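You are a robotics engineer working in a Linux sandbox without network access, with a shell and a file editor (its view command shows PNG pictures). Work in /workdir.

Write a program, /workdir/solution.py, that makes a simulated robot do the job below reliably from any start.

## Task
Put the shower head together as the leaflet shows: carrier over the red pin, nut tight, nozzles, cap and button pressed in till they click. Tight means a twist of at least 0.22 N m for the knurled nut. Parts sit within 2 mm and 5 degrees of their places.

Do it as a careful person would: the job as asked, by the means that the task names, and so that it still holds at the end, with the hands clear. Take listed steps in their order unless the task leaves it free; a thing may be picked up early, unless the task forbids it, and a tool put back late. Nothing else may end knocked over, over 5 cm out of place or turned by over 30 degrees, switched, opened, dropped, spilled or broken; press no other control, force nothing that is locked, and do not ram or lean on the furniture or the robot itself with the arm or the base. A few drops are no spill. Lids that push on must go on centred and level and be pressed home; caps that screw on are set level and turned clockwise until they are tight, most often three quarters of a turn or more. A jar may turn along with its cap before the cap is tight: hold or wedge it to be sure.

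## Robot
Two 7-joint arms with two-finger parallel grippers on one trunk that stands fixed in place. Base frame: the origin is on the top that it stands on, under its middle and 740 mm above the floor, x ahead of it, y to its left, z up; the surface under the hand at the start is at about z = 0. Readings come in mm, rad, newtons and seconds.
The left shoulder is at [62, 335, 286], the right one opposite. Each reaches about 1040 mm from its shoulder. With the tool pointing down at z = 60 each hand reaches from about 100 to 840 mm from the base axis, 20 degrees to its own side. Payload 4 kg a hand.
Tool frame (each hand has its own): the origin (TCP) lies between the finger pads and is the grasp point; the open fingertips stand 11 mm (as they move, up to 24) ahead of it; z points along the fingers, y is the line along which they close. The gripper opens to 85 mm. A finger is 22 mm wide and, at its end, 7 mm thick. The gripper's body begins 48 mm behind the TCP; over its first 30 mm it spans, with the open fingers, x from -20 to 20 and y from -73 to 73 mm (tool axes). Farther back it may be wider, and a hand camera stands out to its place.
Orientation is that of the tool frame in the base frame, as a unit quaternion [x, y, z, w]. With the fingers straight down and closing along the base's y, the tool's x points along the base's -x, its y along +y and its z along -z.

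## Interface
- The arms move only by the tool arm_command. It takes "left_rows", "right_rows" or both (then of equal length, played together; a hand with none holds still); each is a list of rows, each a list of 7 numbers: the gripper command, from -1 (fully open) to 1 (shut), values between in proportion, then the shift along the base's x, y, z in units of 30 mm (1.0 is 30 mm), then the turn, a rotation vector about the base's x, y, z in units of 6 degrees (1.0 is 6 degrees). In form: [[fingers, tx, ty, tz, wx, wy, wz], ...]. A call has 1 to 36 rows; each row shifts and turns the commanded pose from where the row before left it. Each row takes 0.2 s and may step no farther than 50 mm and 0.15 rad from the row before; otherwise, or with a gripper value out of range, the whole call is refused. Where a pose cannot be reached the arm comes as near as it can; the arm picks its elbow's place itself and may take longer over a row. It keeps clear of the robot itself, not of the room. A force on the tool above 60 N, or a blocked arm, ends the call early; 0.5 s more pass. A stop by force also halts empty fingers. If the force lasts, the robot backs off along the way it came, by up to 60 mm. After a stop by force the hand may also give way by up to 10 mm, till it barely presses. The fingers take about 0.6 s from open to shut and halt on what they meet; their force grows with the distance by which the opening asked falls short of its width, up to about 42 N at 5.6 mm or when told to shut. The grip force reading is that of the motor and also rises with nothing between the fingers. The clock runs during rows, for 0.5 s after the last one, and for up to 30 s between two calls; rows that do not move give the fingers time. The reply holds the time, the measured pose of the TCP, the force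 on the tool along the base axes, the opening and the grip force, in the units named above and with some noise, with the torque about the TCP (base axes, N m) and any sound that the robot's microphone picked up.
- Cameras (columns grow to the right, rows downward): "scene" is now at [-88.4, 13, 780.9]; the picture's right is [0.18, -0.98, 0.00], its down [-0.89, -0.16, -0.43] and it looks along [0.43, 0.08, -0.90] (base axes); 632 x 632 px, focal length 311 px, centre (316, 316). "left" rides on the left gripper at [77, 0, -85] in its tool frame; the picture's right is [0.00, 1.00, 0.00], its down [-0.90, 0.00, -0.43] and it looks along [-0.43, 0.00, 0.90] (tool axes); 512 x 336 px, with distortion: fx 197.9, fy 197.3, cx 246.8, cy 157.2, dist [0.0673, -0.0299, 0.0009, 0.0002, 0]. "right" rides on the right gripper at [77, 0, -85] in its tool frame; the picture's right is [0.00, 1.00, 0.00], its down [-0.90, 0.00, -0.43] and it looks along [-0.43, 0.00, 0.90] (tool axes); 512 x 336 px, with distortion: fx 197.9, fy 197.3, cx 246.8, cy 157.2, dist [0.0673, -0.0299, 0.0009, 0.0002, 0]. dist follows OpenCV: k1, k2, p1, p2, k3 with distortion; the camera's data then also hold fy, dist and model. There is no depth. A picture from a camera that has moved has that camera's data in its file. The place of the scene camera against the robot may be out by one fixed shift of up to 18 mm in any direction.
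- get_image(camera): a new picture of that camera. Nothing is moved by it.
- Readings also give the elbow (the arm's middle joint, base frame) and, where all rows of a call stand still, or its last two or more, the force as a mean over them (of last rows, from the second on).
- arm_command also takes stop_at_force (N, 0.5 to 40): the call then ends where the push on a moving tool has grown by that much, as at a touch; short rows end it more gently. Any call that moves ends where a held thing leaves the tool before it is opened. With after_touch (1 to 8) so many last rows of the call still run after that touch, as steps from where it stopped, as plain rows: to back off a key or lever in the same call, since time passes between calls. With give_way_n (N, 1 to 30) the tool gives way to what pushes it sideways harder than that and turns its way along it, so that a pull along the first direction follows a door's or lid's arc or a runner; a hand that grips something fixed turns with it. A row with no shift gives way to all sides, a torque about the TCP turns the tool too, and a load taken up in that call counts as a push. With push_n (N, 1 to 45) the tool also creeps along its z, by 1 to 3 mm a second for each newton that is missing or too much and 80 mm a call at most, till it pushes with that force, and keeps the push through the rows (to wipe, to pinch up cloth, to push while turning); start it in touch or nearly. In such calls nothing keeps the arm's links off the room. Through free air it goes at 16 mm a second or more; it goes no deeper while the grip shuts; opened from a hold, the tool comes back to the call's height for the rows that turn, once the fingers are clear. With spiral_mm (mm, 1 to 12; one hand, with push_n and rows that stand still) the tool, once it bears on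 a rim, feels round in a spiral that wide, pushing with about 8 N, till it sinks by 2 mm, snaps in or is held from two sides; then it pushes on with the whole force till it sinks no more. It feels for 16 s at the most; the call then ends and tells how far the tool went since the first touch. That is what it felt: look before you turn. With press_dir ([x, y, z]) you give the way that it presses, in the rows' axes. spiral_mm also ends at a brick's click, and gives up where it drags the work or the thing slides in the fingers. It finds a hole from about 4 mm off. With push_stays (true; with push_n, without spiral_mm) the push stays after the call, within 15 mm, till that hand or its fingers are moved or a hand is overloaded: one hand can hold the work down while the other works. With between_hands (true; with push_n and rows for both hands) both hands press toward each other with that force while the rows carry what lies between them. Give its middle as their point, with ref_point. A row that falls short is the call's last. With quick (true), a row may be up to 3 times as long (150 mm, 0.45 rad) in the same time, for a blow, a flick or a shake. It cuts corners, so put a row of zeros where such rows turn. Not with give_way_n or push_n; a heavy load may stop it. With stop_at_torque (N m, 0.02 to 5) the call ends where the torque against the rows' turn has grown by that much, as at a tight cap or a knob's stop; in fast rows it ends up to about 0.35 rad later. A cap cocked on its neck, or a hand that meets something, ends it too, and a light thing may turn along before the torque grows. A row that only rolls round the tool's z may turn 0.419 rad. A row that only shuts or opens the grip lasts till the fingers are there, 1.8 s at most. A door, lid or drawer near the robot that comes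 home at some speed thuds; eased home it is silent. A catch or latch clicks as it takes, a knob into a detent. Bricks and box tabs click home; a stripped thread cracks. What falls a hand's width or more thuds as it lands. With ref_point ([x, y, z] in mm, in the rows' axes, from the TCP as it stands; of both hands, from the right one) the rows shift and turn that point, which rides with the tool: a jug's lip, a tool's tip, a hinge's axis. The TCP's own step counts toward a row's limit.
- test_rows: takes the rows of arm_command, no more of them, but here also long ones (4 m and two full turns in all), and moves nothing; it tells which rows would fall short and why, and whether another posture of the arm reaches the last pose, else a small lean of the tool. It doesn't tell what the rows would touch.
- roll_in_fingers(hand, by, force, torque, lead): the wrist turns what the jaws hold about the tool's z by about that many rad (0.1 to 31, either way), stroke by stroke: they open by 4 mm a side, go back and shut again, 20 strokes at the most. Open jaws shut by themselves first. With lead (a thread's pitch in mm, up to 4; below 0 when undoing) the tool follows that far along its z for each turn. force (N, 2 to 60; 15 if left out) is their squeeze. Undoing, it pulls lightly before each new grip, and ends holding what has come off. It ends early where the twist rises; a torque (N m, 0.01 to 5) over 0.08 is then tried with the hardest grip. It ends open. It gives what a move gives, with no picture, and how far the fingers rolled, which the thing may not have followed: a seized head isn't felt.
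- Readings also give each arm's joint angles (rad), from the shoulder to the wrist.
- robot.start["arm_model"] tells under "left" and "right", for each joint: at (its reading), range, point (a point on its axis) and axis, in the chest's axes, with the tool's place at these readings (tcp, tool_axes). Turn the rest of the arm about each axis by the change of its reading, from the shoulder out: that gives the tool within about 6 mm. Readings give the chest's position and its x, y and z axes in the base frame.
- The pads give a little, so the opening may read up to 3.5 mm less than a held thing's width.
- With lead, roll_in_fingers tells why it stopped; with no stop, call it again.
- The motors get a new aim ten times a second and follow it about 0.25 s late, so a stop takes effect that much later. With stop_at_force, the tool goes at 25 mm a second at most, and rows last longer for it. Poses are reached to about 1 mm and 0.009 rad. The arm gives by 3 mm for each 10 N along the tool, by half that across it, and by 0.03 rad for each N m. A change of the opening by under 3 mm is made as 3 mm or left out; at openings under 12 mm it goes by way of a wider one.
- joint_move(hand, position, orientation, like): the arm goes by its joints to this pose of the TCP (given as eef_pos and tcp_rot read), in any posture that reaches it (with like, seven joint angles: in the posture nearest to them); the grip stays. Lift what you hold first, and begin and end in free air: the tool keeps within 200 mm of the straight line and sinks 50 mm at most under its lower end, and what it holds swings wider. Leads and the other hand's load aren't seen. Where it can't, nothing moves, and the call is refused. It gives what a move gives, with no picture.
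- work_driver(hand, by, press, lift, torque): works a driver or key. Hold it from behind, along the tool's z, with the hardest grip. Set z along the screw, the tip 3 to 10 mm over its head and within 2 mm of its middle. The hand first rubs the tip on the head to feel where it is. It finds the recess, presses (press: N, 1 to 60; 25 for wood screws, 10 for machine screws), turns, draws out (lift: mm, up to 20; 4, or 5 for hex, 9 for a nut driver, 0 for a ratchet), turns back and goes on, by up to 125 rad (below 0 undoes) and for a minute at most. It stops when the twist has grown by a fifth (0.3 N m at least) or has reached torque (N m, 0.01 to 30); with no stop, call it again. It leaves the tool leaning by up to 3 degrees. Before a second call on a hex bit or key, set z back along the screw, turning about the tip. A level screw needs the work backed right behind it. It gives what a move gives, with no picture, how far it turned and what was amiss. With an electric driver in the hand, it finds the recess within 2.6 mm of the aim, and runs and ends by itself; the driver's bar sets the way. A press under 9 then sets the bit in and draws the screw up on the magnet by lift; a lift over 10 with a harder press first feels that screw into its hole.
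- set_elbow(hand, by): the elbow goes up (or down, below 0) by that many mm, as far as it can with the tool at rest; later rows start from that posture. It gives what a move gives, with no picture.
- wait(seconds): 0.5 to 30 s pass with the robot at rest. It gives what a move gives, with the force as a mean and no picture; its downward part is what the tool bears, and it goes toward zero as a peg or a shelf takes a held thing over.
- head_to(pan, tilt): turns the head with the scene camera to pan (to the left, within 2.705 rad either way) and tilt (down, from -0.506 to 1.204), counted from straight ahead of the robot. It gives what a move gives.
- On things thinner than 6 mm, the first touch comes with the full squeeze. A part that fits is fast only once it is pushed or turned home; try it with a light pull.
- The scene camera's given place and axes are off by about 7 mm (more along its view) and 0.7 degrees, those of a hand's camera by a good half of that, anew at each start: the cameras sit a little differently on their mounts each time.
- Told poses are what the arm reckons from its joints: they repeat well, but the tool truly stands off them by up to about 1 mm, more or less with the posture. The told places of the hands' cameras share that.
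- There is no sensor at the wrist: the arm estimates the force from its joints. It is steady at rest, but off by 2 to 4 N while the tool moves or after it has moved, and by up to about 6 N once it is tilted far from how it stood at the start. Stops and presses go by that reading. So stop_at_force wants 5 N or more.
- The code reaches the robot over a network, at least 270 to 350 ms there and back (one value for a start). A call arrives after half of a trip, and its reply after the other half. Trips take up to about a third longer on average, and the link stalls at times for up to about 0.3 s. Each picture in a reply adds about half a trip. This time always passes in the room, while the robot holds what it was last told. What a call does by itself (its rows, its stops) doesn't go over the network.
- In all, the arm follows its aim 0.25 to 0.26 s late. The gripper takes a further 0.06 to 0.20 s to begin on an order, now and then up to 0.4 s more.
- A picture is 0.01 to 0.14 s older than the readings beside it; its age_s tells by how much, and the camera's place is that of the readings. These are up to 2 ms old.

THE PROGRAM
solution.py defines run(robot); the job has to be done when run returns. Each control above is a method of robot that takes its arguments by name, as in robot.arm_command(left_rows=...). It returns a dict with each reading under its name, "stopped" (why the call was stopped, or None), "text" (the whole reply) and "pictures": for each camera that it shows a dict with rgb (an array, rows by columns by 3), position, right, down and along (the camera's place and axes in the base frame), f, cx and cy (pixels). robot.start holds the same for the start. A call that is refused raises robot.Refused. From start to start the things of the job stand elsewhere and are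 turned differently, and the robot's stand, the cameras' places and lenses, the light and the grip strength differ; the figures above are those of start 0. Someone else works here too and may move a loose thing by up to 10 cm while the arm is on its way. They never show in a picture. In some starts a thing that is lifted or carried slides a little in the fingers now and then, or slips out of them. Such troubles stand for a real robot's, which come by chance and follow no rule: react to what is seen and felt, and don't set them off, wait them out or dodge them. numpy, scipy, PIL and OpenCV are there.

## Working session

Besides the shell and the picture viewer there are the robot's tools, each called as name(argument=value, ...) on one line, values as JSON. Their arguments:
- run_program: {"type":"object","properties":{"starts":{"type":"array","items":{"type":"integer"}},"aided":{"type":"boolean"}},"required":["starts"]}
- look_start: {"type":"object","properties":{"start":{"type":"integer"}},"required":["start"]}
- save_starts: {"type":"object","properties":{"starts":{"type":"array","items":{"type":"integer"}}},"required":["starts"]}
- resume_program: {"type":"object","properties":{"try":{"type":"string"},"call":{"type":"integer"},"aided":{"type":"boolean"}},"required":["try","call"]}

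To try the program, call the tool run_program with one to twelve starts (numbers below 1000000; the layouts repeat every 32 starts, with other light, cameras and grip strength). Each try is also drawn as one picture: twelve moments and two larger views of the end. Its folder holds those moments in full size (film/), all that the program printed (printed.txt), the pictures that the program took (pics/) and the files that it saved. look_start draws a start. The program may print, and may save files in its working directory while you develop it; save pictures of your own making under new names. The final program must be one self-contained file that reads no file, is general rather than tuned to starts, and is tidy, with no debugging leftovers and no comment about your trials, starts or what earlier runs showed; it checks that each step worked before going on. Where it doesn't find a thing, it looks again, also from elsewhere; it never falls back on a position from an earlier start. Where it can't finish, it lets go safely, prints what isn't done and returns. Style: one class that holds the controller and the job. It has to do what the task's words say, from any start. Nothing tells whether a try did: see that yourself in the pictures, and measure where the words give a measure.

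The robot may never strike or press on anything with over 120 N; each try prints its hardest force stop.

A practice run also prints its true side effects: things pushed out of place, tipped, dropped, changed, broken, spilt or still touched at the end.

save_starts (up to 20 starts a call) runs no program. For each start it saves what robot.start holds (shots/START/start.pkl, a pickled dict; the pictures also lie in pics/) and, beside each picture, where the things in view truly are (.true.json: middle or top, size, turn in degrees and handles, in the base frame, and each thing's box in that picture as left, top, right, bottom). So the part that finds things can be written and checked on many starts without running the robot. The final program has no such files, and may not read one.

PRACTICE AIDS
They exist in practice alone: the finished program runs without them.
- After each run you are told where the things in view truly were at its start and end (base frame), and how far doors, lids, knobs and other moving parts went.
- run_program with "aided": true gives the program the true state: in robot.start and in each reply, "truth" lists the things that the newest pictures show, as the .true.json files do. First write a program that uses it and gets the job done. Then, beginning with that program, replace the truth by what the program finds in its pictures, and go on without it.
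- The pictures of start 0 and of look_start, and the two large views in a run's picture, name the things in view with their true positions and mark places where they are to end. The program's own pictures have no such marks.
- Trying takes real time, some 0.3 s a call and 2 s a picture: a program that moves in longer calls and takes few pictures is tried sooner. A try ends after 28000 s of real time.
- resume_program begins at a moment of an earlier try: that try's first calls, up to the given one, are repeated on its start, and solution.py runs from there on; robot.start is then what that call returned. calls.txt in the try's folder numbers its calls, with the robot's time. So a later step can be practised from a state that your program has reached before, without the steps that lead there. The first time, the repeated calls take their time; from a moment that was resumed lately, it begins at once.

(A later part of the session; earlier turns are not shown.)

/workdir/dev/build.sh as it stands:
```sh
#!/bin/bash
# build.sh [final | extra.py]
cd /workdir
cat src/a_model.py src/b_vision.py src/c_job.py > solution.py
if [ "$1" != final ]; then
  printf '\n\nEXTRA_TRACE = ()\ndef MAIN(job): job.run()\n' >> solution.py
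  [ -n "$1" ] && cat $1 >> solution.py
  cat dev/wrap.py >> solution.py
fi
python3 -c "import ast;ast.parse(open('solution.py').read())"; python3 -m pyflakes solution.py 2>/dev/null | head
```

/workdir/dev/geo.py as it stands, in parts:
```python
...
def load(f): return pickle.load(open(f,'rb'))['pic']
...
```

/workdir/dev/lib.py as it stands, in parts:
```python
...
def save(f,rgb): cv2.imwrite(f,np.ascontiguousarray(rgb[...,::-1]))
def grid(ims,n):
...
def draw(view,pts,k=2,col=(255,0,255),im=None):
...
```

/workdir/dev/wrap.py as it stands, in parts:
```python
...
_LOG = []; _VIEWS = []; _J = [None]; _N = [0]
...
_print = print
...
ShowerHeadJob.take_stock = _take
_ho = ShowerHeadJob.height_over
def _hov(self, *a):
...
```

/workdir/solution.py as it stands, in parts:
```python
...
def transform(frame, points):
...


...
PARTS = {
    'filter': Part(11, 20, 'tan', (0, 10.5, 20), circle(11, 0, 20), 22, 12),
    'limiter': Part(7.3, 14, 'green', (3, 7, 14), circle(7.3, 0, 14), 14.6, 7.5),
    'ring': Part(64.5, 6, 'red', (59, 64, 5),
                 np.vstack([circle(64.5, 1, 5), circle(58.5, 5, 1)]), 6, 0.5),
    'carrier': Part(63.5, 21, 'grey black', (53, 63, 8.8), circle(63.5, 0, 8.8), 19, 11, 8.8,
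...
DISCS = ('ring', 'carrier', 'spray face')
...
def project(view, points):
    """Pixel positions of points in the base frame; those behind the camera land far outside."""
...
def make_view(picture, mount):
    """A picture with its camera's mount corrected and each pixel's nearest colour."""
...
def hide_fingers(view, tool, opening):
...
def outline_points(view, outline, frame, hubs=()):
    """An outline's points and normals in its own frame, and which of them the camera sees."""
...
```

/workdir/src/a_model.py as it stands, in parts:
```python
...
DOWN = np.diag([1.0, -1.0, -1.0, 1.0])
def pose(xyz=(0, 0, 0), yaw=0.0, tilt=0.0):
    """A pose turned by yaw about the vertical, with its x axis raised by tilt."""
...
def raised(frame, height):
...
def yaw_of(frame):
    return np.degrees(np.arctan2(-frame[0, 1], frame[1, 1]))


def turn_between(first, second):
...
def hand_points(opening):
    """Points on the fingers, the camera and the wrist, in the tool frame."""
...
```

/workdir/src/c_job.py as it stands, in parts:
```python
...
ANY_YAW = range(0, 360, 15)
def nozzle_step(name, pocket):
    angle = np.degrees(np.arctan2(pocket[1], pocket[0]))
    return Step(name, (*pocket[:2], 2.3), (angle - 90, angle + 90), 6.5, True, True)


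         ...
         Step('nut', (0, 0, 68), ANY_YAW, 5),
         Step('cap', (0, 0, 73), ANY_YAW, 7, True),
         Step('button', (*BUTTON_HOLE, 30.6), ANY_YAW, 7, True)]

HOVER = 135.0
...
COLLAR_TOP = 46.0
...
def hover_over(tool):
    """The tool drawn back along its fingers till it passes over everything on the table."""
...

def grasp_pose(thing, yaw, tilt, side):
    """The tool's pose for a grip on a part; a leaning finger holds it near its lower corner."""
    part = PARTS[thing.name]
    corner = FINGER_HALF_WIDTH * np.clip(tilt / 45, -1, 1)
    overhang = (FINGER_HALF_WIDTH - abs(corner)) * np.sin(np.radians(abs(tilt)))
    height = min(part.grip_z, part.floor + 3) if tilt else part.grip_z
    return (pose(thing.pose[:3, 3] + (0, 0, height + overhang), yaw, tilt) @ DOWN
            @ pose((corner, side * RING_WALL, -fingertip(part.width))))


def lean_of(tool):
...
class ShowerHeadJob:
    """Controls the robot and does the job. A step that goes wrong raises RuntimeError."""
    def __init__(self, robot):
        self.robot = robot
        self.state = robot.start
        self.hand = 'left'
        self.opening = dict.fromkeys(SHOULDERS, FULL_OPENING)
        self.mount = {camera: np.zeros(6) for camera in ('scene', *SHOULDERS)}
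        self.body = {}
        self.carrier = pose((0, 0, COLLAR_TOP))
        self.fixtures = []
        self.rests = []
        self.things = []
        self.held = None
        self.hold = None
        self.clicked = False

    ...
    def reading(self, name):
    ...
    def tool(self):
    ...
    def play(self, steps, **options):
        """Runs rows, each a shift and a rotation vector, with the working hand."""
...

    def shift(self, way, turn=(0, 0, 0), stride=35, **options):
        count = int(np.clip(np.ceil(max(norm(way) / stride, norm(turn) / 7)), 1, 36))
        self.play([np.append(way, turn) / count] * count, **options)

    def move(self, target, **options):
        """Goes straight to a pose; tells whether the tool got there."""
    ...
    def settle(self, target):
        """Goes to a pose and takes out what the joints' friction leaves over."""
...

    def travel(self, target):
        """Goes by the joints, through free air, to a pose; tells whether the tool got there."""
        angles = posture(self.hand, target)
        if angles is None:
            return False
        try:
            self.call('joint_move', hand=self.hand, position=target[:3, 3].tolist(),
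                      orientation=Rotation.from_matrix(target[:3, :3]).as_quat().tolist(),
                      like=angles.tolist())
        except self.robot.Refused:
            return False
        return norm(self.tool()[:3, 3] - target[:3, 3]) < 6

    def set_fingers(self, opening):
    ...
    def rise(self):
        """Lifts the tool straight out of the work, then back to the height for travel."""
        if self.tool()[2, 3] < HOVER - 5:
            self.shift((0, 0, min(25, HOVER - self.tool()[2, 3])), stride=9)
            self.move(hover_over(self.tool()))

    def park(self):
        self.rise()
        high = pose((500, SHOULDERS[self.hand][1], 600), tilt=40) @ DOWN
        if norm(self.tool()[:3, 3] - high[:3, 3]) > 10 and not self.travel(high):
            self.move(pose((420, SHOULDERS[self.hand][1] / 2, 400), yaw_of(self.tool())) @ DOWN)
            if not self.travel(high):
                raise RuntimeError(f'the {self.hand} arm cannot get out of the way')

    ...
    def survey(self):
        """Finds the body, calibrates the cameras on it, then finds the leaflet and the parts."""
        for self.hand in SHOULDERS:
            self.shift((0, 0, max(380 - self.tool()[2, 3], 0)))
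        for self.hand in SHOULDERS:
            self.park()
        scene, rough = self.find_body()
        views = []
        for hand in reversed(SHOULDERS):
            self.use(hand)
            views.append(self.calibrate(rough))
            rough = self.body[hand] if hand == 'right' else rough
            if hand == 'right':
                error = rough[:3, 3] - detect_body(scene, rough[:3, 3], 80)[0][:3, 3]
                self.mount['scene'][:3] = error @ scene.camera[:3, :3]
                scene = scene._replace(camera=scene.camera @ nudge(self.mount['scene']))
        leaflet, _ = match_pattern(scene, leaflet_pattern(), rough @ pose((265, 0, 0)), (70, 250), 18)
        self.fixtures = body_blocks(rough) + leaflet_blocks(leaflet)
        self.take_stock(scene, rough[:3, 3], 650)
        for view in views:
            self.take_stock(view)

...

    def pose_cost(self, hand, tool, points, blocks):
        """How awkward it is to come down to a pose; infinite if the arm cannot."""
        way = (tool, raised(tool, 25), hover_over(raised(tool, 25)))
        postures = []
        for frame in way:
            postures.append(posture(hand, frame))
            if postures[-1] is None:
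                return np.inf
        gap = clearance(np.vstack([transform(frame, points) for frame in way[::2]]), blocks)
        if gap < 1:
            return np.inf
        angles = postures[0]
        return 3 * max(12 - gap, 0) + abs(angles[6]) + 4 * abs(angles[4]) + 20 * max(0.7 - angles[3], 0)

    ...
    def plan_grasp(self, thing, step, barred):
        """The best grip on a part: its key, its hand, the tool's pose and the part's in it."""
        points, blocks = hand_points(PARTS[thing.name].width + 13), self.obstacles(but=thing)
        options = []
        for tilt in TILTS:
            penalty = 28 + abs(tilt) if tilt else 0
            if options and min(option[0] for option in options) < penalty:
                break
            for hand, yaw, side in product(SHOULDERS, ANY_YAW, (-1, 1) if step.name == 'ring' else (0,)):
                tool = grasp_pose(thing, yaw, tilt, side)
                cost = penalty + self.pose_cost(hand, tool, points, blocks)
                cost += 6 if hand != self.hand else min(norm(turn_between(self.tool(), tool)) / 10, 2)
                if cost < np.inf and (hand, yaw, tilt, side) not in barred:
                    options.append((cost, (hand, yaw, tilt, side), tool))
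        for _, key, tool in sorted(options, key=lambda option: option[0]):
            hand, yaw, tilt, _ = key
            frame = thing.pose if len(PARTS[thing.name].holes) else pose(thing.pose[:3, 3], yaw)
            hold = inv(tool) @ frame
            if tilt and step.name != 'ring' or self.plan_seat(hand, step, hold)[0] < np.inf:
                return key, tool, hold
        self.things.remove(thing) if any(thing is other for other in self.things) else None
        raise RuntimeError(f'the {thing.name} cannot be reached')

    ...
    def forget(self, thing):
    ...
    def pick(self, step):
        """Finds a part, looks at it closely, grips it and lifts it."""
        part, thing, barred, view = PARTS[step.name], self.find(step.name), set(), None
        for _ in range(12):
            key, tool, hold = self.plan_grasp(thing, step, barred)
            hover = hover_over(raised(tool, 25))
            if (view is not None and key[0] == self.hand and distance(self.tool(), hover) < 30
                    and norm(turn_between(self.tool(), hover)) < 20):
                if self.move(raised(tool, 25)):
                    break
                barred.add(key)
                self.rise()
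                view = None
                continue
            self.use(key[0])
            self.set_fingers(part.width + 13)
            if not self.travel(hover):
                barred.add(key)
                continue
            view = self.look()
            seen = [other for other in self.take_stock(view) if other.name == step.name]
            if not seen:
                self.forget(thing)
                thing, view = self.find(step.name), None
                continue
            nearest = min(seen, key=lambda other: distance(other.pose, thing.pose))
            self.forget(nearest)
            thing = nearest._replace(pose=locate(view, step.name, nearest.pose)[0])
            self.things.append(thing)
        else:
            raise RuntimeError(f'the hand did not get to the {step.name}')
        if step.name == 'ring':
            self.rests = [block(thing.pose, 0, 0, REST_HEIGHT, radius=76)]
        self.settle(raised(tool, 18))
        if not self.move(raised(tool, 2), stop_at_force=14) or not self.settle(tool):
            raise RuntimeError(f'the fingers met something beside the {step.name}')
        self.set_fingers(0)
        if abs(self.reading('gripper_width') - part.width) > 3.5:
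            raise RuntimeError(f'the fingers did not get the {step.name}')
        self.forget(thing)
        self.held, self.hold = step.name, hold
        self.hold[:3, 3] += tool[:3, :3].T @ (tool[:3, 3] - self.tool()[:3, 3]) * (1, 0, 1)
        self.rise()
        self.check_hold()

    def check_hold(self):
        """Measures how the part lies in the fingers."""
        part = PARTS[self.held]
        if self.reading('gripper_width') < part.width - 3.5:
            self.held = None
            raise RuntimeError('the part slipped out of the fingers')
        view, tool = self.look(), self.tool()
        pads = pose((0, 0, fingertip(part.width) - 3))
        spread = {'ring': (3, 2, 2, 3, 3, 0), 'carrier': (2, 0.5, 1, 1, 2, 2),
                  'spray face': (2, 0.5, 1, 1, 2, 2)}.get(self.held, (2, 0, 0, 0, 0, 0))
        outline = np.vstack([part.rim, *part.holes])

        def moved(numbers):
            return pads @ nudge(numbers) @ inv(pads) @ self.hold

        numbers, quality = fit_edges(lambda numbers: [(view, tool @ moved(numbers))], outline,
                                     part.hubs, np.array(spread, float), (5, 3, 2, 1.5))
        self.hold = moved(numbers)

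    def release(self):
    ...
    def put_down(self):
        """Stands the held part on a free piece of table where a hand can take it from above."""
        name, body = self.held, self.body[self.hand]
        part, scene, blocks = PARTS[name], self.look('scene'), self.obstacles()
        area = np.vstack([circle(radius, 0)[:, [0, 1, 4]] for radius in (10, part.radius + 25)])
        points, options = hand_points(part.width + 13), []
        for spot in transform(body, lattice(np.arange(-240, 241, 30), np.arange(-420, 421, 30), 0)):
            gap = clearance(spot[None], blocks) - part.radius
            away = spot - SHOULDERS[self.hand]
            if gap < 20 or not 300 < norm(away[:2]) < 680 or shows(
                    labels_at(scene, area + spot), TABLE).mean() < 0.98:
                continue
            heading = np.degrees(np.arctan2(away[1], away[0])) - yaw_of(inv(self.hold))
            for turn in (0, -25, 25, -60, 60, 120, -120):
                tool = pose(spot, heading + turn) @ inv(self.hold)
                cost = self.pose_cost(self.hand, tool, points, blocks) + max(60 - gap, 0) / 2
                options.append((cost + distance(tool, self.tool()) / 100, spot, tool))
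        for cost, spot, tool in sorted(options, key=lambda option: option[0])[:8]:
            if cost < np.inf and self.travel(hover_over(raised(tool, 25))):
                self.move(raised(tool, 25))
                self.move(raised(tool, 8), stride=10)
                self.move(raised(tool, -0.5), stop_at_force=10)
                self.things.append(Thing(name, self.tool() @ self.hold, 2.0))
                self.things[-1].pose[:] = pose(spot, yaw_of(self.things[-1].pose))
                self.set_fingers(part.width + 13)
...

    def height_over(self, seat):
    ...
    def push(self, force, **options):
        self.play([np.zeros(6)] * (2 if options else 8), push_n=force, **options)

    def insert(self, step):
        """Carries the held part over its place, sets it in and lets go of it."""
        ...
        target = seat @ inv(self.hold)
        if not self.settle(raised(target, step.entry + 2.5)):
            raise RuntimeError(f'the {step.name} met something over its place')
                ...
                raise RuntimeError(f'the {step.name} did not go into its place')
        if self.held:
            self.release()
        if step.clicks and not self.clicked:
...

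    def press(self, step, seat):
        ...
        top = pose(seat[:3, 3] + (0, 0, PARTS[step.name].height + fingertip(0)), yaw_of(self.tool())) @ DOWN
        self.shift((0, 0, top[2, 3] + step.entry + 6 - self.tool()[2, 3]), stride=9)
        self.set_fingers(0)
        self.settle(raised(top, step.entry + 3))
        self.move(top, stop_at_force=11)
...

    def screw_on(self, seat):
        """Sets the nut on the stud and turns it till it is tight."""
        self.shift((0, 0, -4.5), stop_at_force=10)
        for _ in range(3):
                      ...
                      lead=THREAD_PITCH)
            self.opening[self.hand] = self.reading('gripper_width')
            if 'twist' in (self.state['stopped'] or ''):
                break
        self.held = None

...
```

```bash
cd /workdir; cp solution.py dev/first_ok.py; cat >> dev/lib.py <<'E'
def views(run):
    f=glob.glob(f'/workdir/runs/{run:03d}_*/views.pkl')[0]; return pickle.load(open(f,'rb'))
def mk(d):
    p=dict(d['pic']); p['rgb']=cv2.imdecode(d['png'],1); v=make_view(p,d['mount'])
    if d['cam']!='scene': hide_fingers(v,d['tool'],d['w'])
    return v
def crop(v,im,P,half,k):
    u,w=(project(v,np.asarray(P,float))*k).astype(int); h=half*k
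    im=np.pad(im,((h,h),(h,h),(0,0))); return im[max(w,0):max(w,0)+2*h,max(u,0):max(u,0)+2*h]
def tag(im,t):
    im=np.ascontiguousarray(im); cv2.putText(im,str(t),(2,12),0,0.45,(255,255,0),1,cv2.LINE_AA); return im
E
cat > dev/v_hold.py <<'E'
exec(open('/workdir/dev/lib.py').read())
ims=[]
for i,d in enumerate(views(int(sys.argv[1]))):
    if 'check_hold' in d['stack'] and d['held'] not in DISCS:
        v=mk(d); part=PARTS[d['held']]; T=d['tool']@d['hold']
        p,n,seen=outline_points(v,part.rim,T); im=draw(v,transform(T,p[seen]),3)
        ims.append(tag(crop(v,im,transform(T,(0,0,part.height/2)),34,3),i))
save('v/a.png',grid(ims,6))
E
python3 dev/v_hold.py 13; L=runs/013_start0/log.txt; sed -n '/^screw_on/,/^check_seat/p;/^do_step button/,$p' $L | sed 's/stopped in row//' | cut -c1-330 | tr -s ' ' | grep -v -E "^(pick|park|insert)" | tail -42
```

```text
 c457 791s r arm_c [ 147.2 89.9 47.5 -105.1 0. ] F [0 0 1] w 34.1 
 c458 792s r arm_c [ 147.1 89.8 47.4 -105.1 0. ] F [0 0 0] w 34.1 
 c459 793s r arm_c [ 145.9 89.7 48.5 -105.1 0. ] F [0 0 0] w 34.1 
 c460 794s r arm_c {'stop_at_force': 14} [ 146.8 90.2 31. -105.1 0.1] F [0 0 1] w 33.5 
 c461 796s r arm_c [ 147.3 89.8 29. -104.5 0.1] F [0 1 1] w 33.5 
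 c462 796s r arm_c [ 147.4 89.4 30.1 -105.1 0.2] F [0 0 1] w 34.1 
 c463 798s r arm_c [ 146. 90.4 30. -105.1 0.2] F [0 1 0] w 34.1 
 c464 798s r arm_c [ 147.3 89.6 28.7 -105.1 0.2] F [0 0 1] w 33.5 
 c465 800s r arm_c [ 147.3 89.6 28.8 -105.1 0.2] F [0 0 1] w 20.8 
 c466 801s r arm_c [ 146.9 90.1 54.4 -105.1 0.2] F [0 0 0] w 20.8 
 c467 803s r arm_c [ 147.2 89.9 134.9 -105.1 0.2] F [1 0 1] w 20.8 
check_hold
 c468 look right #69
 fit [2.57 0. 0. 0. 0. 0. ] q0.93
 c469 806s r joint [ 430.7 49. 134.6 -134.8 0.2] F [0 0 1] w 20.8 q [ 0.8 0.7 0. 1.5 0. 1. -0. ] 
 c470 807s r arm_c [ 430.6 49.5 76.7 -134.8 0.3] F [0 0 0] w 20.8 
check_hold
 c471 look right #70
 fit [-0.79 0. 0. 0. 0. 0. ] q1.00
 c472 809s r arm_c [ 430.6 49.3 67.9 -134.8 0.5] F [0 0 2] w 20.8 
 c473 810s r arm_c [ 431.5 49.3 69.3 -134.8 0.3] F [1 0 0] w 20.8 
 c474 811s r arm_c [ 431.4 49.2 69.1 -134.8 0.3] F [1 0 0] w 20.8 
 c475 812s r arm_c [ 430.4 50.1 67.8 -134.8 0.7] F [0 0 2] w 20.8 
 c476 813s r arm_c {'stop_at_force': 11} [ 430.5 49.5 62.4 -134.8 0.4] F [-2 -2 10] w 20.8 
 c477 823s r arm_c {'push_n': 25, 'spiral_mm': 3} [ 430.3 48.1 62.6 -134.7 1.8] F [0 1 2] w 20.8 STOP 2 (right hand): it sank and bears again, or is held from two side ['the right tool went since the first touch: [-0.3, -1.5, 0.1]']
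 height_over 3.27
 c478 824s r arm_c [ 430.5 47.6 62.3 -134.7 1.8] F [0 0 1] w 27.6 
press button
 c479 826s r arm_c [ 430.4 48. 83.7 -134.7 1.9] F [0 1 0] w 27.6 
 c480 827s r arm_c [ 430.6 47.8 83.2 -134.7 1.9] F [0 0 1] w 0.0 
 c481 833s r arm_c [433.1 50.3 80.2 45.2 0.1] F [0 0 0] w 0.0 
 c482 834s r arm_c [432.5 50.2 80.4 45.4 0.2] F [0 0 0] w 0.0 
 c483 835s r arm_c [432.2 51.6 80.4 45.4 0.3] F [ 0 -1 0] w 0.0 
 c484 836s r arm_c [433.2 50.9 80.5 45.4 0.3] F [ 0 -1 1] w 0.0 
 c485 838s r arm_c {'stop_at_force': 11} [432.1 50.8 72. 45.4 0.2] F [-1 0 5] w 0.0 
 c486 840s r arm_c {'push_n': 28} [432.2 50.9 71. 45.4 0.2] F [-6 -6 28] w 0.0 ['heard: snap']
 c487 841s r arm_c [432.2 50.5 81.5 45.4 0.2] F [ 1 -1 1] w 0.0 
 c488 842s r arm_c [431.6 50.6 135.4 45.4 0.3] F [2 0 0] w 0.0 
check_seat button
 c489 look right #71
PRINT The shower head is put together.
 c490 852s r joint [ 499.8 -330.1 601.3 -180. 39.8] F [ 1 0 -1] w 0.0 q [ 0.1 -0.1 0.1 1.2 0. 1.3 -0. ] 
```

View /workdir/v/a.png

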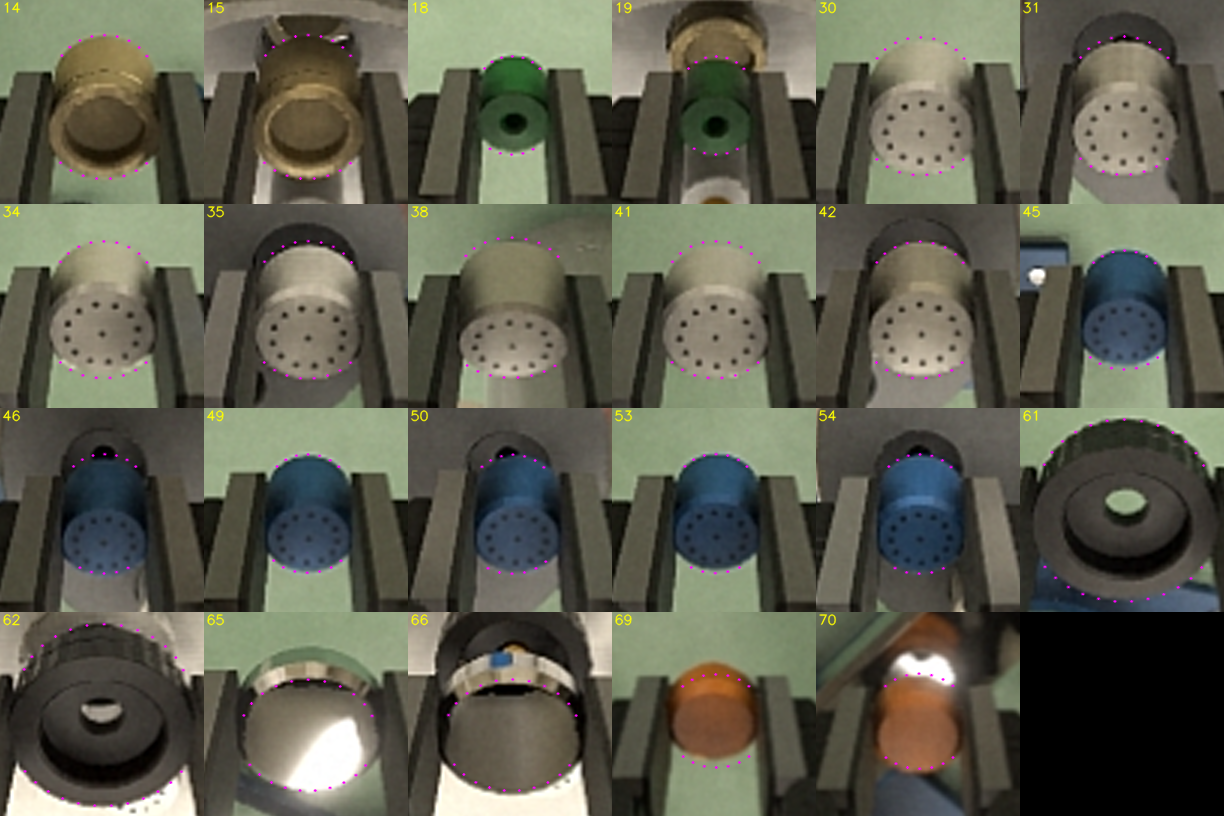

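```bash
cd /workdir; L=runs/013_start0/log.txt; sed -n '/^screw_on/,/^check_seat/p' $L | cut -c1-300; grep -E "c43[5-9] |c44[4-8] " $L | cut -c1-120; grep -n "c17[0-7] " $L | cut -c1-290; tail -n +400 runs/013_start0/calls.txt | head -12 | cut -c1-200
```

```text
screw_on 
  c407 620s l arm_c {'stop_at_force': 10} [315.1  49.8  98.9 135.    0.1] F [2 1 1] w 36.0   
  c408 685s l roll_ {'by': 30, 'force': 30, 'torque': 0.35, 'lead': 1.25} [314.9  49.9  95.9 -85.1   0.6] F [1 0 1] w 53.6 q [ 0.1  0.8 -1.2  2.   1.   1.   2.9]  ['fingers rolled: 16.406', 'strokes: 6']
  c409 712s l roll_ {'by': 30, 'force': 30, 'torque': 0.35, 'lead': 1.25} [314.9  49.8  96.1   7.5   0.7] F [ 1  1 -1] w 53.6 q [ 0.3  0.6 -0.8  2.   0.7  0.8  1.5] STOP the twist at the wrist rose to the torque asked for ['fingers rolled: 2.496', 'strokes: 3', 'stopped: the twist at the wrist rose 
  c410 714s l arm_c  [315.3  49.7 121.7   7.5   0.7] F [ 1  2 -1] w 53.6   
  c411 715s l arm_c  [314.7  50.1 134.7   7.3   0.7] F [ 1 -1 -4] w 53.6   
check_seat nut
  c435 746s l arm_c  [315.3  50.1 111.7 135.4   0.1] F [ 0  0 -2] w 30.0   
  c436 747s l arm_c  [315.4  48.8 111.4 135.4   0. ] F [-1  0 -3] w 30.0   
  c437 749s l arm_c {'stop_at_force': 11} [315.3  49.1 107.4 135.4   0. ] F [-1  2  1] w 30.0  STOP stopped in row 1 (le
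  c438 752s l arm_c {'push_n': 25, 'spiral_mm': 3} [315.1  49.4 104.  135.1   0.1] F [-1  2  4] w 30.0  STOP stopped in 
  c439 754s l arm_c  [315.1  49.4 103.1 135.1   0.1] F [1 0 1] w 36.4   
  c444 765s l arm_c  [314.6  50.7 121.8 -44.8   0.3] F [ 0 -1  0] w 0.0   
  c445 766s l arm_c  [315.3  49.6 121.9 -44.8   0.2] F [ 1 -1 -1] w 0.0   
  c446 767s l arm_c {'stop_at_force': 11} [314.1  49.6 113.1 -45.4   0.4] F [0 1 8] w 0.0   
  c447 770s l arm_c {'push_n': 28} [313.9  49.6 111.8 -45.4   0.2] F [-2  6 27] w 0.0   ['heard: snap']
  c448 771s l arm_c  [314.3  49.6 123.7 -45.3   0.3] F [ 1  0 -1] w 0.0   
239:  c170 look left #31
241:  c171 279s l arm_c  [349.3  68.2  90.  120.3   0.2] F [0 1 1] w 21.6   
242:  c172 280s l arm_c  [349.3  68.2  89.8 120.4   0.3] F [0 1 1] w 21.6   
243:  c173 281s l arm_c  [349.3  69.2  90.8 119.9   0.3] F [1 0 0] w 21.6   
244:  c174 282s l arm_c  [349.4  68.4  89.5 119.7   0.3] F [1 0 2] w 21.6   
245:  c175 284s l arm_c {'stop_at_force': 11} [349.2  68.3  82.8 119.9   0.3] F [0 1 5] w 21.6   
246:  c176 293s l arm_c {'push_n': 25, 'spiral_mm': 3} [351.1  70.2  81.9 120.3   1.4] F [-2  2  0] w 21.6  STOP stopped in row 2 (left hand): it sank and bears again, or is held from two sides ['the left tool went since the first touch: [1.7, 1.8, -1.0]', 'heard: snap']
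248:  c177 295s l arm_c  [351.2  70.2  81.9 120.3   1.5] F [-1  2 -1] w 28.3   
400 612.9 s joint_move
401 613.9 s arm_command
402 614.2 s get_image
403 615.5 s arm_command
404 616.5 s arm_command
405 617.5 s arm_command
406 618.5 s arm_command
407 619.6 s arm_command
408 685.3 s roll_in_fingers
409 712.2 s roll_in_fingers
410 713.6 s arm_command
411 714.6 s arm_command
```

```bash
cd /workdir; rm v/*.png; cat > dev/x_small.py <<'E'
def MAIN(job):
    job.hand='right'; job.shift((0,0,60)); job.park(); job.hand='left'; job.shift((0,0,30))
    job.travel(pose((350,60,150),120)@DOWN)
    for ax,name in ((0,'x'),(1,'y'),(2,'z')):
        for still in (0,):
            p0=job.tool()[:3,3]; out=[]
            for d in [.3]*7+[-.3]*10+[.3]*3:
                v=np.zeros(6); v[ax]=d; job.play([v]+[np.zeros(6)]*still); out.append(job.tool()[:3,3]-p0)
            _print(name,still); _print(np.array(out).T)
    p0=job.tool()[:3,3]; out=[]
    for k in range(14):
        job.play([np.array([0,0,-2.,0,0,0])]); out.append(job.tool()[:3,3]-p0+(0,0,2*k+2))
    for k in range(6):
        job.play([np.zeros(6)]); out.append(job.tool()[:3,3]-p0+(0,0,28))
    _print('down'); _print(np.array(out).T)
E
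dev/build.sh dev/x_small.py
```

```text
(no output)
```

run_program(starts=[0])

```text
start 0: the program ran to its end; ended at 92 s after 83 calls; force stops 0; side effects: none; picture: runs/014_start0/film.png
truly, at the start (base frame, mm): water filter middle [384.0, -270.0, 10.0], turned -49.0 degrees; flow limiter middle [270.0, -103.0, 7.0], turned 26.0 degrees; sealing ring middle [440.0, 237.0, 15.0], turned -98.0 degrees; nozzle carrier middle [249.0, 245.0, 11.0], turned -66.0 degrees; spray face middle [470.0, 471.0, 14.0], turned 128.0 degrees; rain nozzle middle [243.0, -210.0, 9.0], turned -140.0 degrees; jet nozzle middle [319.0, -226.0, 9.0], turned -35.0 degrees; rain nozzle middle [173.0, -164.0, 9.0], turned -17.0 degrees; jet nozzle middle [440.0, -53.0, 9.0], turned 141.0 degrees; rain nozzle middle [144.0, -272.0, 9.0], turned -161.0 degrees; jet nozzle middle [263.0, -314.0, 9.0], turned -26.0 degrees; knurled nut middle [323.0, -137.0, 6.0], turned -74.0 degrees; trim cap middle [499.0, -74.0, 7.0], turned 164.0 degrees; mode button middle [149.0, 92.0, 8.0], turned 76.0 degrees; leaflet middle [674.0, -58.0, 133.0], turned -82.0 degrees; ring rest middle [440.0, 237.0, 6.0], turned -98.0 degrees
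truly, at the end (base frame, mm): water filter middle [384.0, -270.0, 10.0], turned -49.0 degrees; flow limiter middle [270.0, -103.0, 7.0], turned 26.0 degrees; sealing ring middle [440.0, 237.0, 15.0], turned -98.0 degrees; nozzle carrier middle [249.0, 245.0, 11.0], turned -66.0 degrees; spray face middle [470.0, 471.0, 14.0], turned 128.0 degrees; rain nozzle middle [243.0, -210.0, 9.0], turned -140.0 degrees; jet nozzle middle [319.0, -226.0, 9.0], turned -35.0 degrees; rain nozzle middle [173.0, -164.0, 9.0], turned -17.0 degrees; jet nozzle middle [440.0, -53.0, 9.0], turned 141.0 degrees; rain nozzle middle [144.0, -272.0, 9.0], turned -161.0 degrees; jet nozzle middle [263.0, -314.0, 9.0], turned -26.0 degrees; knurled nut middle [323.0, -137.0, 6.0], turned -74.0 degrees; trim cap middle [499.0, -74.0, 7.0], turned 164.0 degrees; mode button middle [149.0, 92.0, 8.0], turned 76.0 degrees; leaflet middle [674.0, -58.0, 133.0], turned -82.0 degrees; ring rest middle [440.0, 237.0, 6.0], turned -98.0 degrees
x 0
[[ 0.2  1.   1.   1.   1.   2.   1.9  1.9  2.   1.   1.1  1.1  0.2  0.3  0.3  0.3 -1.1 -1.   0.  -0.1]
 [-1.  -0.7 -0.8 -0.8 -0.8 -0.3 -0.4 -0.4 -0.4 -0.9 -0.8 -0.8 -1.  -1.  -1.  -1.  -1.1 -1.  -0.7 -0.8]
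 [ 0.   0.1  0.   0.   0.  -0.1 -0.2 -0.2 -0.2 -0.3 -0.2 -0.2  0.1  0.2  0.2  0.2 -0.3 -0.3 -0.1 -0.1]]
y 0
[[ 0.  -0.2 -0.1 -0.2 -0.2 -0.2 -0.2 -0.2 -0.2 -0.2 -0.2 -0.2 -0.2 -0.2 -0.1 -0.1 -0.1 -0.1 -0.1 -0.1]
 [-0.1  1.2  1.1  1.1  1.9  1.8  1.8  1.8  1.8  1.8  1.1  1.1  1.2 -0.2 -0.1 -0.1 -0.1 -0.1 -0.1 -0.1]
 [ 0.  -0.2 -0.3 -0.3 -0.1 -0.1 -0.1 -0.1 -0.1 -0.1 -0.4 -0.3 -0.3 -0.2 -0.3 -0.3 -0.3 -0.3 -0.3 -0.3]]
z 0
[[ 0.2  0.2  0.2  0.2  0.2  0.2  0.2  0.1  0.1  0.2  0.2  0.2  0.3  0.2  0.2  0.3  0.2  0.2  0.   0. ]
 [ 0.3  0.3  0.3  0.1  0.2  0.1  0.1  0.1  0.1  0.2  0.2  0.2  0.1  0.1  0.1  0.3  0.3  0.3  0.2  0.1]
 [ 1.2  1.1  1.2  2.   1.6  2.5  2.4  2.4  2.4  1.4  1.5  1.5  0.4  0.5  0.5 -0.8 -0.7 -0.7  0.4  0.3]]
down
[[ 0.2  0.2  0.2  0.1  0.3  0.5  0.1  0.1  0.   0.2  0.4  0.3  0.1  0.3  0.3  0.3  0.3  0.3  0.3  0.3]
 [ 0.   0.1  0.3  0.3  0.2 -0.2  0.2  0.1  0.1 -0.1 -0.2  0.   0.   0.   0.   0.   0.   0.   0.   0. ]
 [-0.1  0.  -0.2 -0.3  0.   0.  -0.3 -0.3  0.   0.4  0.1  0.   0.   0.5  0.5  0.5  0.5  0.5  0.5  0.5]]
sim 92s calls 83 pics 0 cpu 0s
```

```bash
cd /workdir; cat > dev/x_small.py <<'E'
def MAIN(job):
    job.hand='right'; job.shift((0,0,60)); job.park(); job.hand='left'; job.shift((0,0,30))
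    job.travel(pose((350,60,220),120)@DOWN)
    for v in ((.2,0,-3),(0,.2,-3),(3.2,0,0),(0,0,3.2)):
        p0=job.tool()[:3,3]; out=[]
        for k in range(16):
            job.play([np.r_[v,0,0,0]]); out.append(job.tool()[:3,3]-p0-np.round(v)*(k+1))
        _print(v); _print(np.array(out).T)
    p0=job.tool(); out=[]
    for k in range(16):
        job.play([np.r_[0,0,-3,0,0,.1]]); out.append(turn_between(p0,job.tool()))
    _print(np.array2string(np.array(out).T,precision=2))
E
dev/build.sh dev/x_small.py
```

```text
(no output)
```

run_program(starts=[0])

```text
start 0: the program ran to its end; ended at 92 s after 83 calls; force stops 0; side effects: none; picture: runs/015_start0/film.png
truly, at the start (base frame, mm): water filter middle [384.0, -270.0, 10.0], turned -49.0 degrees; flow limiter middle [270.0, -103.0, 7.0], turned 26.0 degrees; sealing ring middle [440.0, 237.0, 15.0], turned -98.0 degrees; nozzle carrier middle [249.0, 245.0, 11.0], turned -66.0 degrees; spray face middle [470.0, 471.0, 14.0], turned 128.0 degrees; rain nozzle middle [243.0, -210.0, 9.0], turned -140.0 degrees; jet nozzle middle [319.0, -226.0, 9.0], turned -35.0 degrees; rain nozzle middle [173.0, -164.0, 9.0], turned -17.0 degrees; jet nozzle middle [440.0, -53.0, 9.0], turned 141.0 degrees; rain nozzle middle [144.0, -272.0, 9.0], turned -161.0 degrees; jet nozzle middle [263.0, -314.0, 9.0], turned -26.0 degrees; knurled nut middle [323.0, -137.0, 6.0], turned -74.0 degrees; trim cap middle [499.0, -74.0, 7.0], turned 164.0 degrees; mode button middle [149.0, 92.0, 8.0], turned 76.0 degrees; leaflet middle [674.0, -58.0, 133.0], turned -82.0 degrees; ring rest middle [440.0, 237.0, 6.0], turned -98.0 degrees
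truly, at the end (base frame, mm): water filter middle [384.0, -270.0, 10.0], turned -49.0 degrees; flow limiter middle [270.0, -103.0, 7.0], turned 26.0 degrees; sealing ring middle [440.0, 237.0, 15.0], turned -98.0 degrees; nozzle carrier middle [249.0, 245.0, 11.0], turned -66.0 degrees; spray face middle [470.0, 471.0, 14.0], turned 128.0 degrees; rain nozzle middle [243.0, -210.0, 9.0], turned -140.0 degrees; jet nozzle middle [319.0, -226.0, 9.0], turned -35.0 degrees; rain nozzle middle [173.0, -164.0, 9.0], turned -17.0 degrees; jet nozzle middle [440.0, -53.0, 9.0], turned 141.0 degrees; rain nozzle middle [144.0, -272.0, 9.0], turned -161.0 degrees; jet nozzle middle [263.0, -314.0, 9.0], turned -26.0 degrees; knurled nut middle [323.0, -137.0, 6.0], turned -74.0 degrees; trim cap middle [499.0, -74.0, 7.0], turned 164.0 degrees; mode button middle [149.0, 92.0, 8.0], turned 76.0 degrees; leaflet middle [674.0, -58.0, 133.0], turned -82.0 degrees; ring rest middle [440.0, 237.0, 6.0], turned -98.0 degrees
(0.2, 0, -3)
[[ 0.5  0.2  0.1  0.3  0.5  1.4  1.4  1.4  1.5  1.9  2.   1.9  2.9  3.   2.8  2.9]
 [-0.8 -0.7 -0.5 -0.5 -0.7 -0.5 -0.4 -0.3 -0.4 -0.6 -0.7 -0.9 -0.7 -0.7 -0.6 -0.8]
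 [ 0.2  0.8  1.   0.9  1.2  0.7  0.6  0.4  0.9  0.5  1.   0.6  0.4  0.6  0.3  0. ]]
(0, 0.2, -3)
[[ 0.2  0.  -0.4 -0.1  0.4  0.1  0.1  0.5  0.4 -0.1  0.   0.3  0.1 -0.1  0.1  0.1]
 [ 0.1  1.   1.2  0.7  1.7  1.9  1.8  1.7  1.7  2.8  2.6  2.3  2.4  3.5  3.6  3.3]
 [ 0.3  0.2  0.6  0.6  0.   0.1  0.7  0.6  0.4  0.7  0.5  0.1  0.9  0.2  0.5  0.9]]
(3.2, 0, 0)
[[ 0.5  0.2  0.9  0.9  1.4  1.5  1.6  1.6  1.9  1.8  2.1  3.   3.2  3.2  3.5  3.1]
 [ 0.7  0.5  0.2  0.7  0.6  0.   0.6 -0.1  0.7  0.   0.9  0.1  0.5 -0.3  0.7  0. ]
 [-0.7 -0.5 -0.1 -0.5 -0.4 -0.2  0.1 -0.4  0.1 -0.2  0.   0.  -0.7  0.3  0.  -0.5]]
(0, 0, 3.2)
[[-0.1 -0.1  0.1  0.2  0.1  0.1  0.   0.   0.1  0.1  0.2  0.   0.1  0.1  0.2  0.1]
 [ 0.2  0.1  0.2  0.1  0.2  0.1  0.3  0.4  0.2  0.5  0.3  0.3  0.5  0.5  0.5  0.3]
 [-0.1  0.2  1.   0.9  1.2  1.4  1.3  1.8  1.9  2.2  2.7  3.   2.9  3.   2.9  3.5]]
[[0.   0.   0.   0.   0.   0.   0.   0.   0.   0.   0.   0.   0.   0.   0.   0.  ]
 [0.   0.   0.   0.   0.   0.   0.   0.   0.   0.   0.   0.   0.   0.   0.   0.  ]
 [0.   0.   0.   0.46 0.46 0.46 0.46 0.46 1.03 1.03 1.03 1.03 1.03 1.49 1.49 1.49]]
sim 92s calls 83 pics 0 cpu 0s
```

```bash
cd /workdir; python3 - <<'E'
s=open('src/a_model.py').read()
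s=s.replace("np.arctan2(-frame[0, 1], frame[1, 1])","np.arctan2(frame[1, 0], frame[0, 0])")
open('src/a_model.py','w').write(s)
s=open('src/c_job.py').read()
def rep(a,b,new):
    global s
    i=s.index(a); j=s.index(b,i); s=s[:i]+new+s[j:]
rep("    def shift(self, way","    def travel(",'''    def move(self, target, stride=35, **options):
        """Goes straight to a pose; tells whether the tool got there."""
        aim = self.aim[self.hand]
        way, turn = target[:3, 3] - aim[:3, 3], turn_between(aim, target)
        count = int(np.clip(np.ceil(max(norm(way) / stride, norm(turn) / 7)), 1, 36))
        self.play([np.append(way, turn) / count] * count, **options)
        short = self.state['stopped'] or 'out of reach' in self.state['text']
        self.aim[self.hand] = self.tool() if short else target
        return not short and norm(self.tool()[:3, 3] - target[:3, 3]) < 3

    def lift(self, height, **options):
        return self.move(raised(self.aim[self.hand], height), **options)

''')
s=s.replace("""        return norm(self.tool()[:3, 3] - target[:3, 3]) < 6
""","""        arrived = not self.state['stopped'] and norm(self.tool()[:3, 3] - target[:3, 3]) < 3
        self.aim[self.hand] = target if arrived else self.tool()
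        return arrived
""")
s=s.replace("""            self.shift((0, 0, min(25, HOVER - self.tool()[2, 3])), stride=9)
            self.move(hover_over(self.tool()))""","""            self.lift(min(25, HOVER - self.tool()[2, 3]), stride=9)
            self.move(hover_over(self.aim[self.hand]))""")
s=s.replace("self.shift((0, 0, max(380 - self.tool()[2, 3], 0)))","self.aim[self.hand] = self.tool()\n            self.lift(max(380 - self.tool()[2, 3], 0))")
s=s.replace("        self.opening = dict","        self.aim = {}\n        self.opening = dict")
s=s.replace('''def grasp_pose(''','''def viewpoint(tool):
    """Where the hand looks at a part from: with the camera straight over it, if it is upright."""
    return hover_over(raised(tool, 25)) @ pose((0 if lean_of(tool) > 1 else -60, 0, 0))


def grasp_pose(''')
s=s.replace("hover = hover_over(raised(tool, 25))\n","hover = viewpoint(tool)\n")
s=s.replace("""                if self.move(raised(tool, 25)):
                    break""","""                if self.move(hover_over(raised(tool, 25))) and self.move(raised(tool, 22)):
                    break""")
s=s.replace("def pose_cost(self, hand, tool, points, blocks):","def pose_cost(self, hand, tool, points, blocks, also=()):")
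s=s.replace("way = (tool, raised(tool, 25), hover_over(raised(tool, 25)))","way = (tool, hover_over(raised(tool, 25)), *also)").replace("for frame in way[::2]","for frame in way")
s=s.replace("penalty + self.pose_cost(hand, tool, points, blocks)","penalty + self.pose_cost(hand, tool, points, blocks, [viewpoint(tool)])")
s=s.replace("""        self.settle(raised(tool, 18))
        if not self.move(raised(tool, 2), stop_at_force=14) or not self.settle(tool):""","""        if not self.move(tool, stop_at_force=14):""")
s=s.replace("""        self.rise()
        self.check_hold()
""","""        self.check_hold()
        self.rise()
        self.check_hold()
""")
s=s.replace("""        self.hold = moved(numbers)
""","""        if np.abs(numbers).max() > 1.5:
            self.hold = moved(numbers)
""")
s=s.replace("""push_n=force, **options)
""","""push_n=force, **options)
        self.aim[self.hand] = self.tool()
""")
rep("        if not self.settle(raised(target, step.entry + 2.5)):","        if self.held:\n            self.release()",'''        if not self.move(raised(target, step.entry + 3), stride=8):
            raise RuntimeError(f'the {step.name} met something over its place')
        self.clicked = False
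        lowest = transform(target, hand_points(part.width))[:, 2].min()
        if step.name == 'ring':
            self.move(raised(target, COLLAR_TOP - lowest), stride=4)
        elif step.name == 'nut':
            self.screw_on(seat)
        else:
            self.move(raised(target, 1.2 if step.name in ('cap', 'button') else -0.5), stop_at_force=11)
            if self.height_over(seat) > max(step.entry - 2.5, 0) or not step.clicks and self.height_over(seat) > 1.5:
                self.push(12, spiral_mm=3)
            if self.height_over(seat) > step.entry - 2.5:
                raise RuntimeError(f'the {step.name} did not go into its place')
            if 'nozzle' in step.name and not self.clicked:
                self.push(25)
                self.lift(0.5)
''')
s=s.replace("self.shift((0, 0, top[2, 3] + step.entry + 6 - self.tool()[2, 3]), stride=9)","self.lift(top[2, 3] + step.entry + 6 - self.tool()[2, 3], stride=9)")
s=s.replace("self.settle(raised(top, step.entry + 3))","self.move(raised(top, step.entry + 3))")
s=s.replace("self.shift((0, 0, -4.5), stop_at_force=10)","self.lift(-4.5, stop_at_force=10)")
s=s.replace("""            self.opening[self.hand] = self.reading('gripper_width')
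""","""            self.opening[self.hand] = self.reading('gripper_width')
            self.aim[self.hand] = self.tool()
""")
s=s.replace("(*pocket[:2], 2.3), (angle - 90, angle + 90), 6.5","(*pocket[:2], 3), (angle - 90, angle + 90), 5.8").replace("(0, 0, 73), ANY_YAW, 7,","(0, 0, 73.7), ANY_YAW, 6.2,").replace("30.6), ANY_YAW, 7,","32.4), ANY_YAW, 5.4,")
s=s.replace("heading = np.degrees(np.arctan2(away[1], away[0])) - yaw_of(inv(self.hold))","heading = np.degrees(np.arctan2(away[1], away[0])) - yaw_of(inv(self.hold))")
s=s.replace("        self.things.remove(thing) if any(thing is other for other in self.things) else None\n","        self.forget(thing)\n")
open('src/c_job.py','w').write(s)
s=open('dev/wrap.py').read()
s=s.replace("_ho = Shower","""_mv = ShowerHeadJob.move
def _move(self, target, *a, **k):
    r = _mv(self, target, *a, **k); _LOG[-1] += ' err ' + str(self.tool()[:3, 3] - target[:3, 3]); return r
ShowerHeadJob.move = _move
_ho = Shower""")
open('dev/wrap.py','w').write(s)
E
grep -n "settle\|\.shift(" src/c_job.py; dev/build.sh
```

```text
(no output)
```

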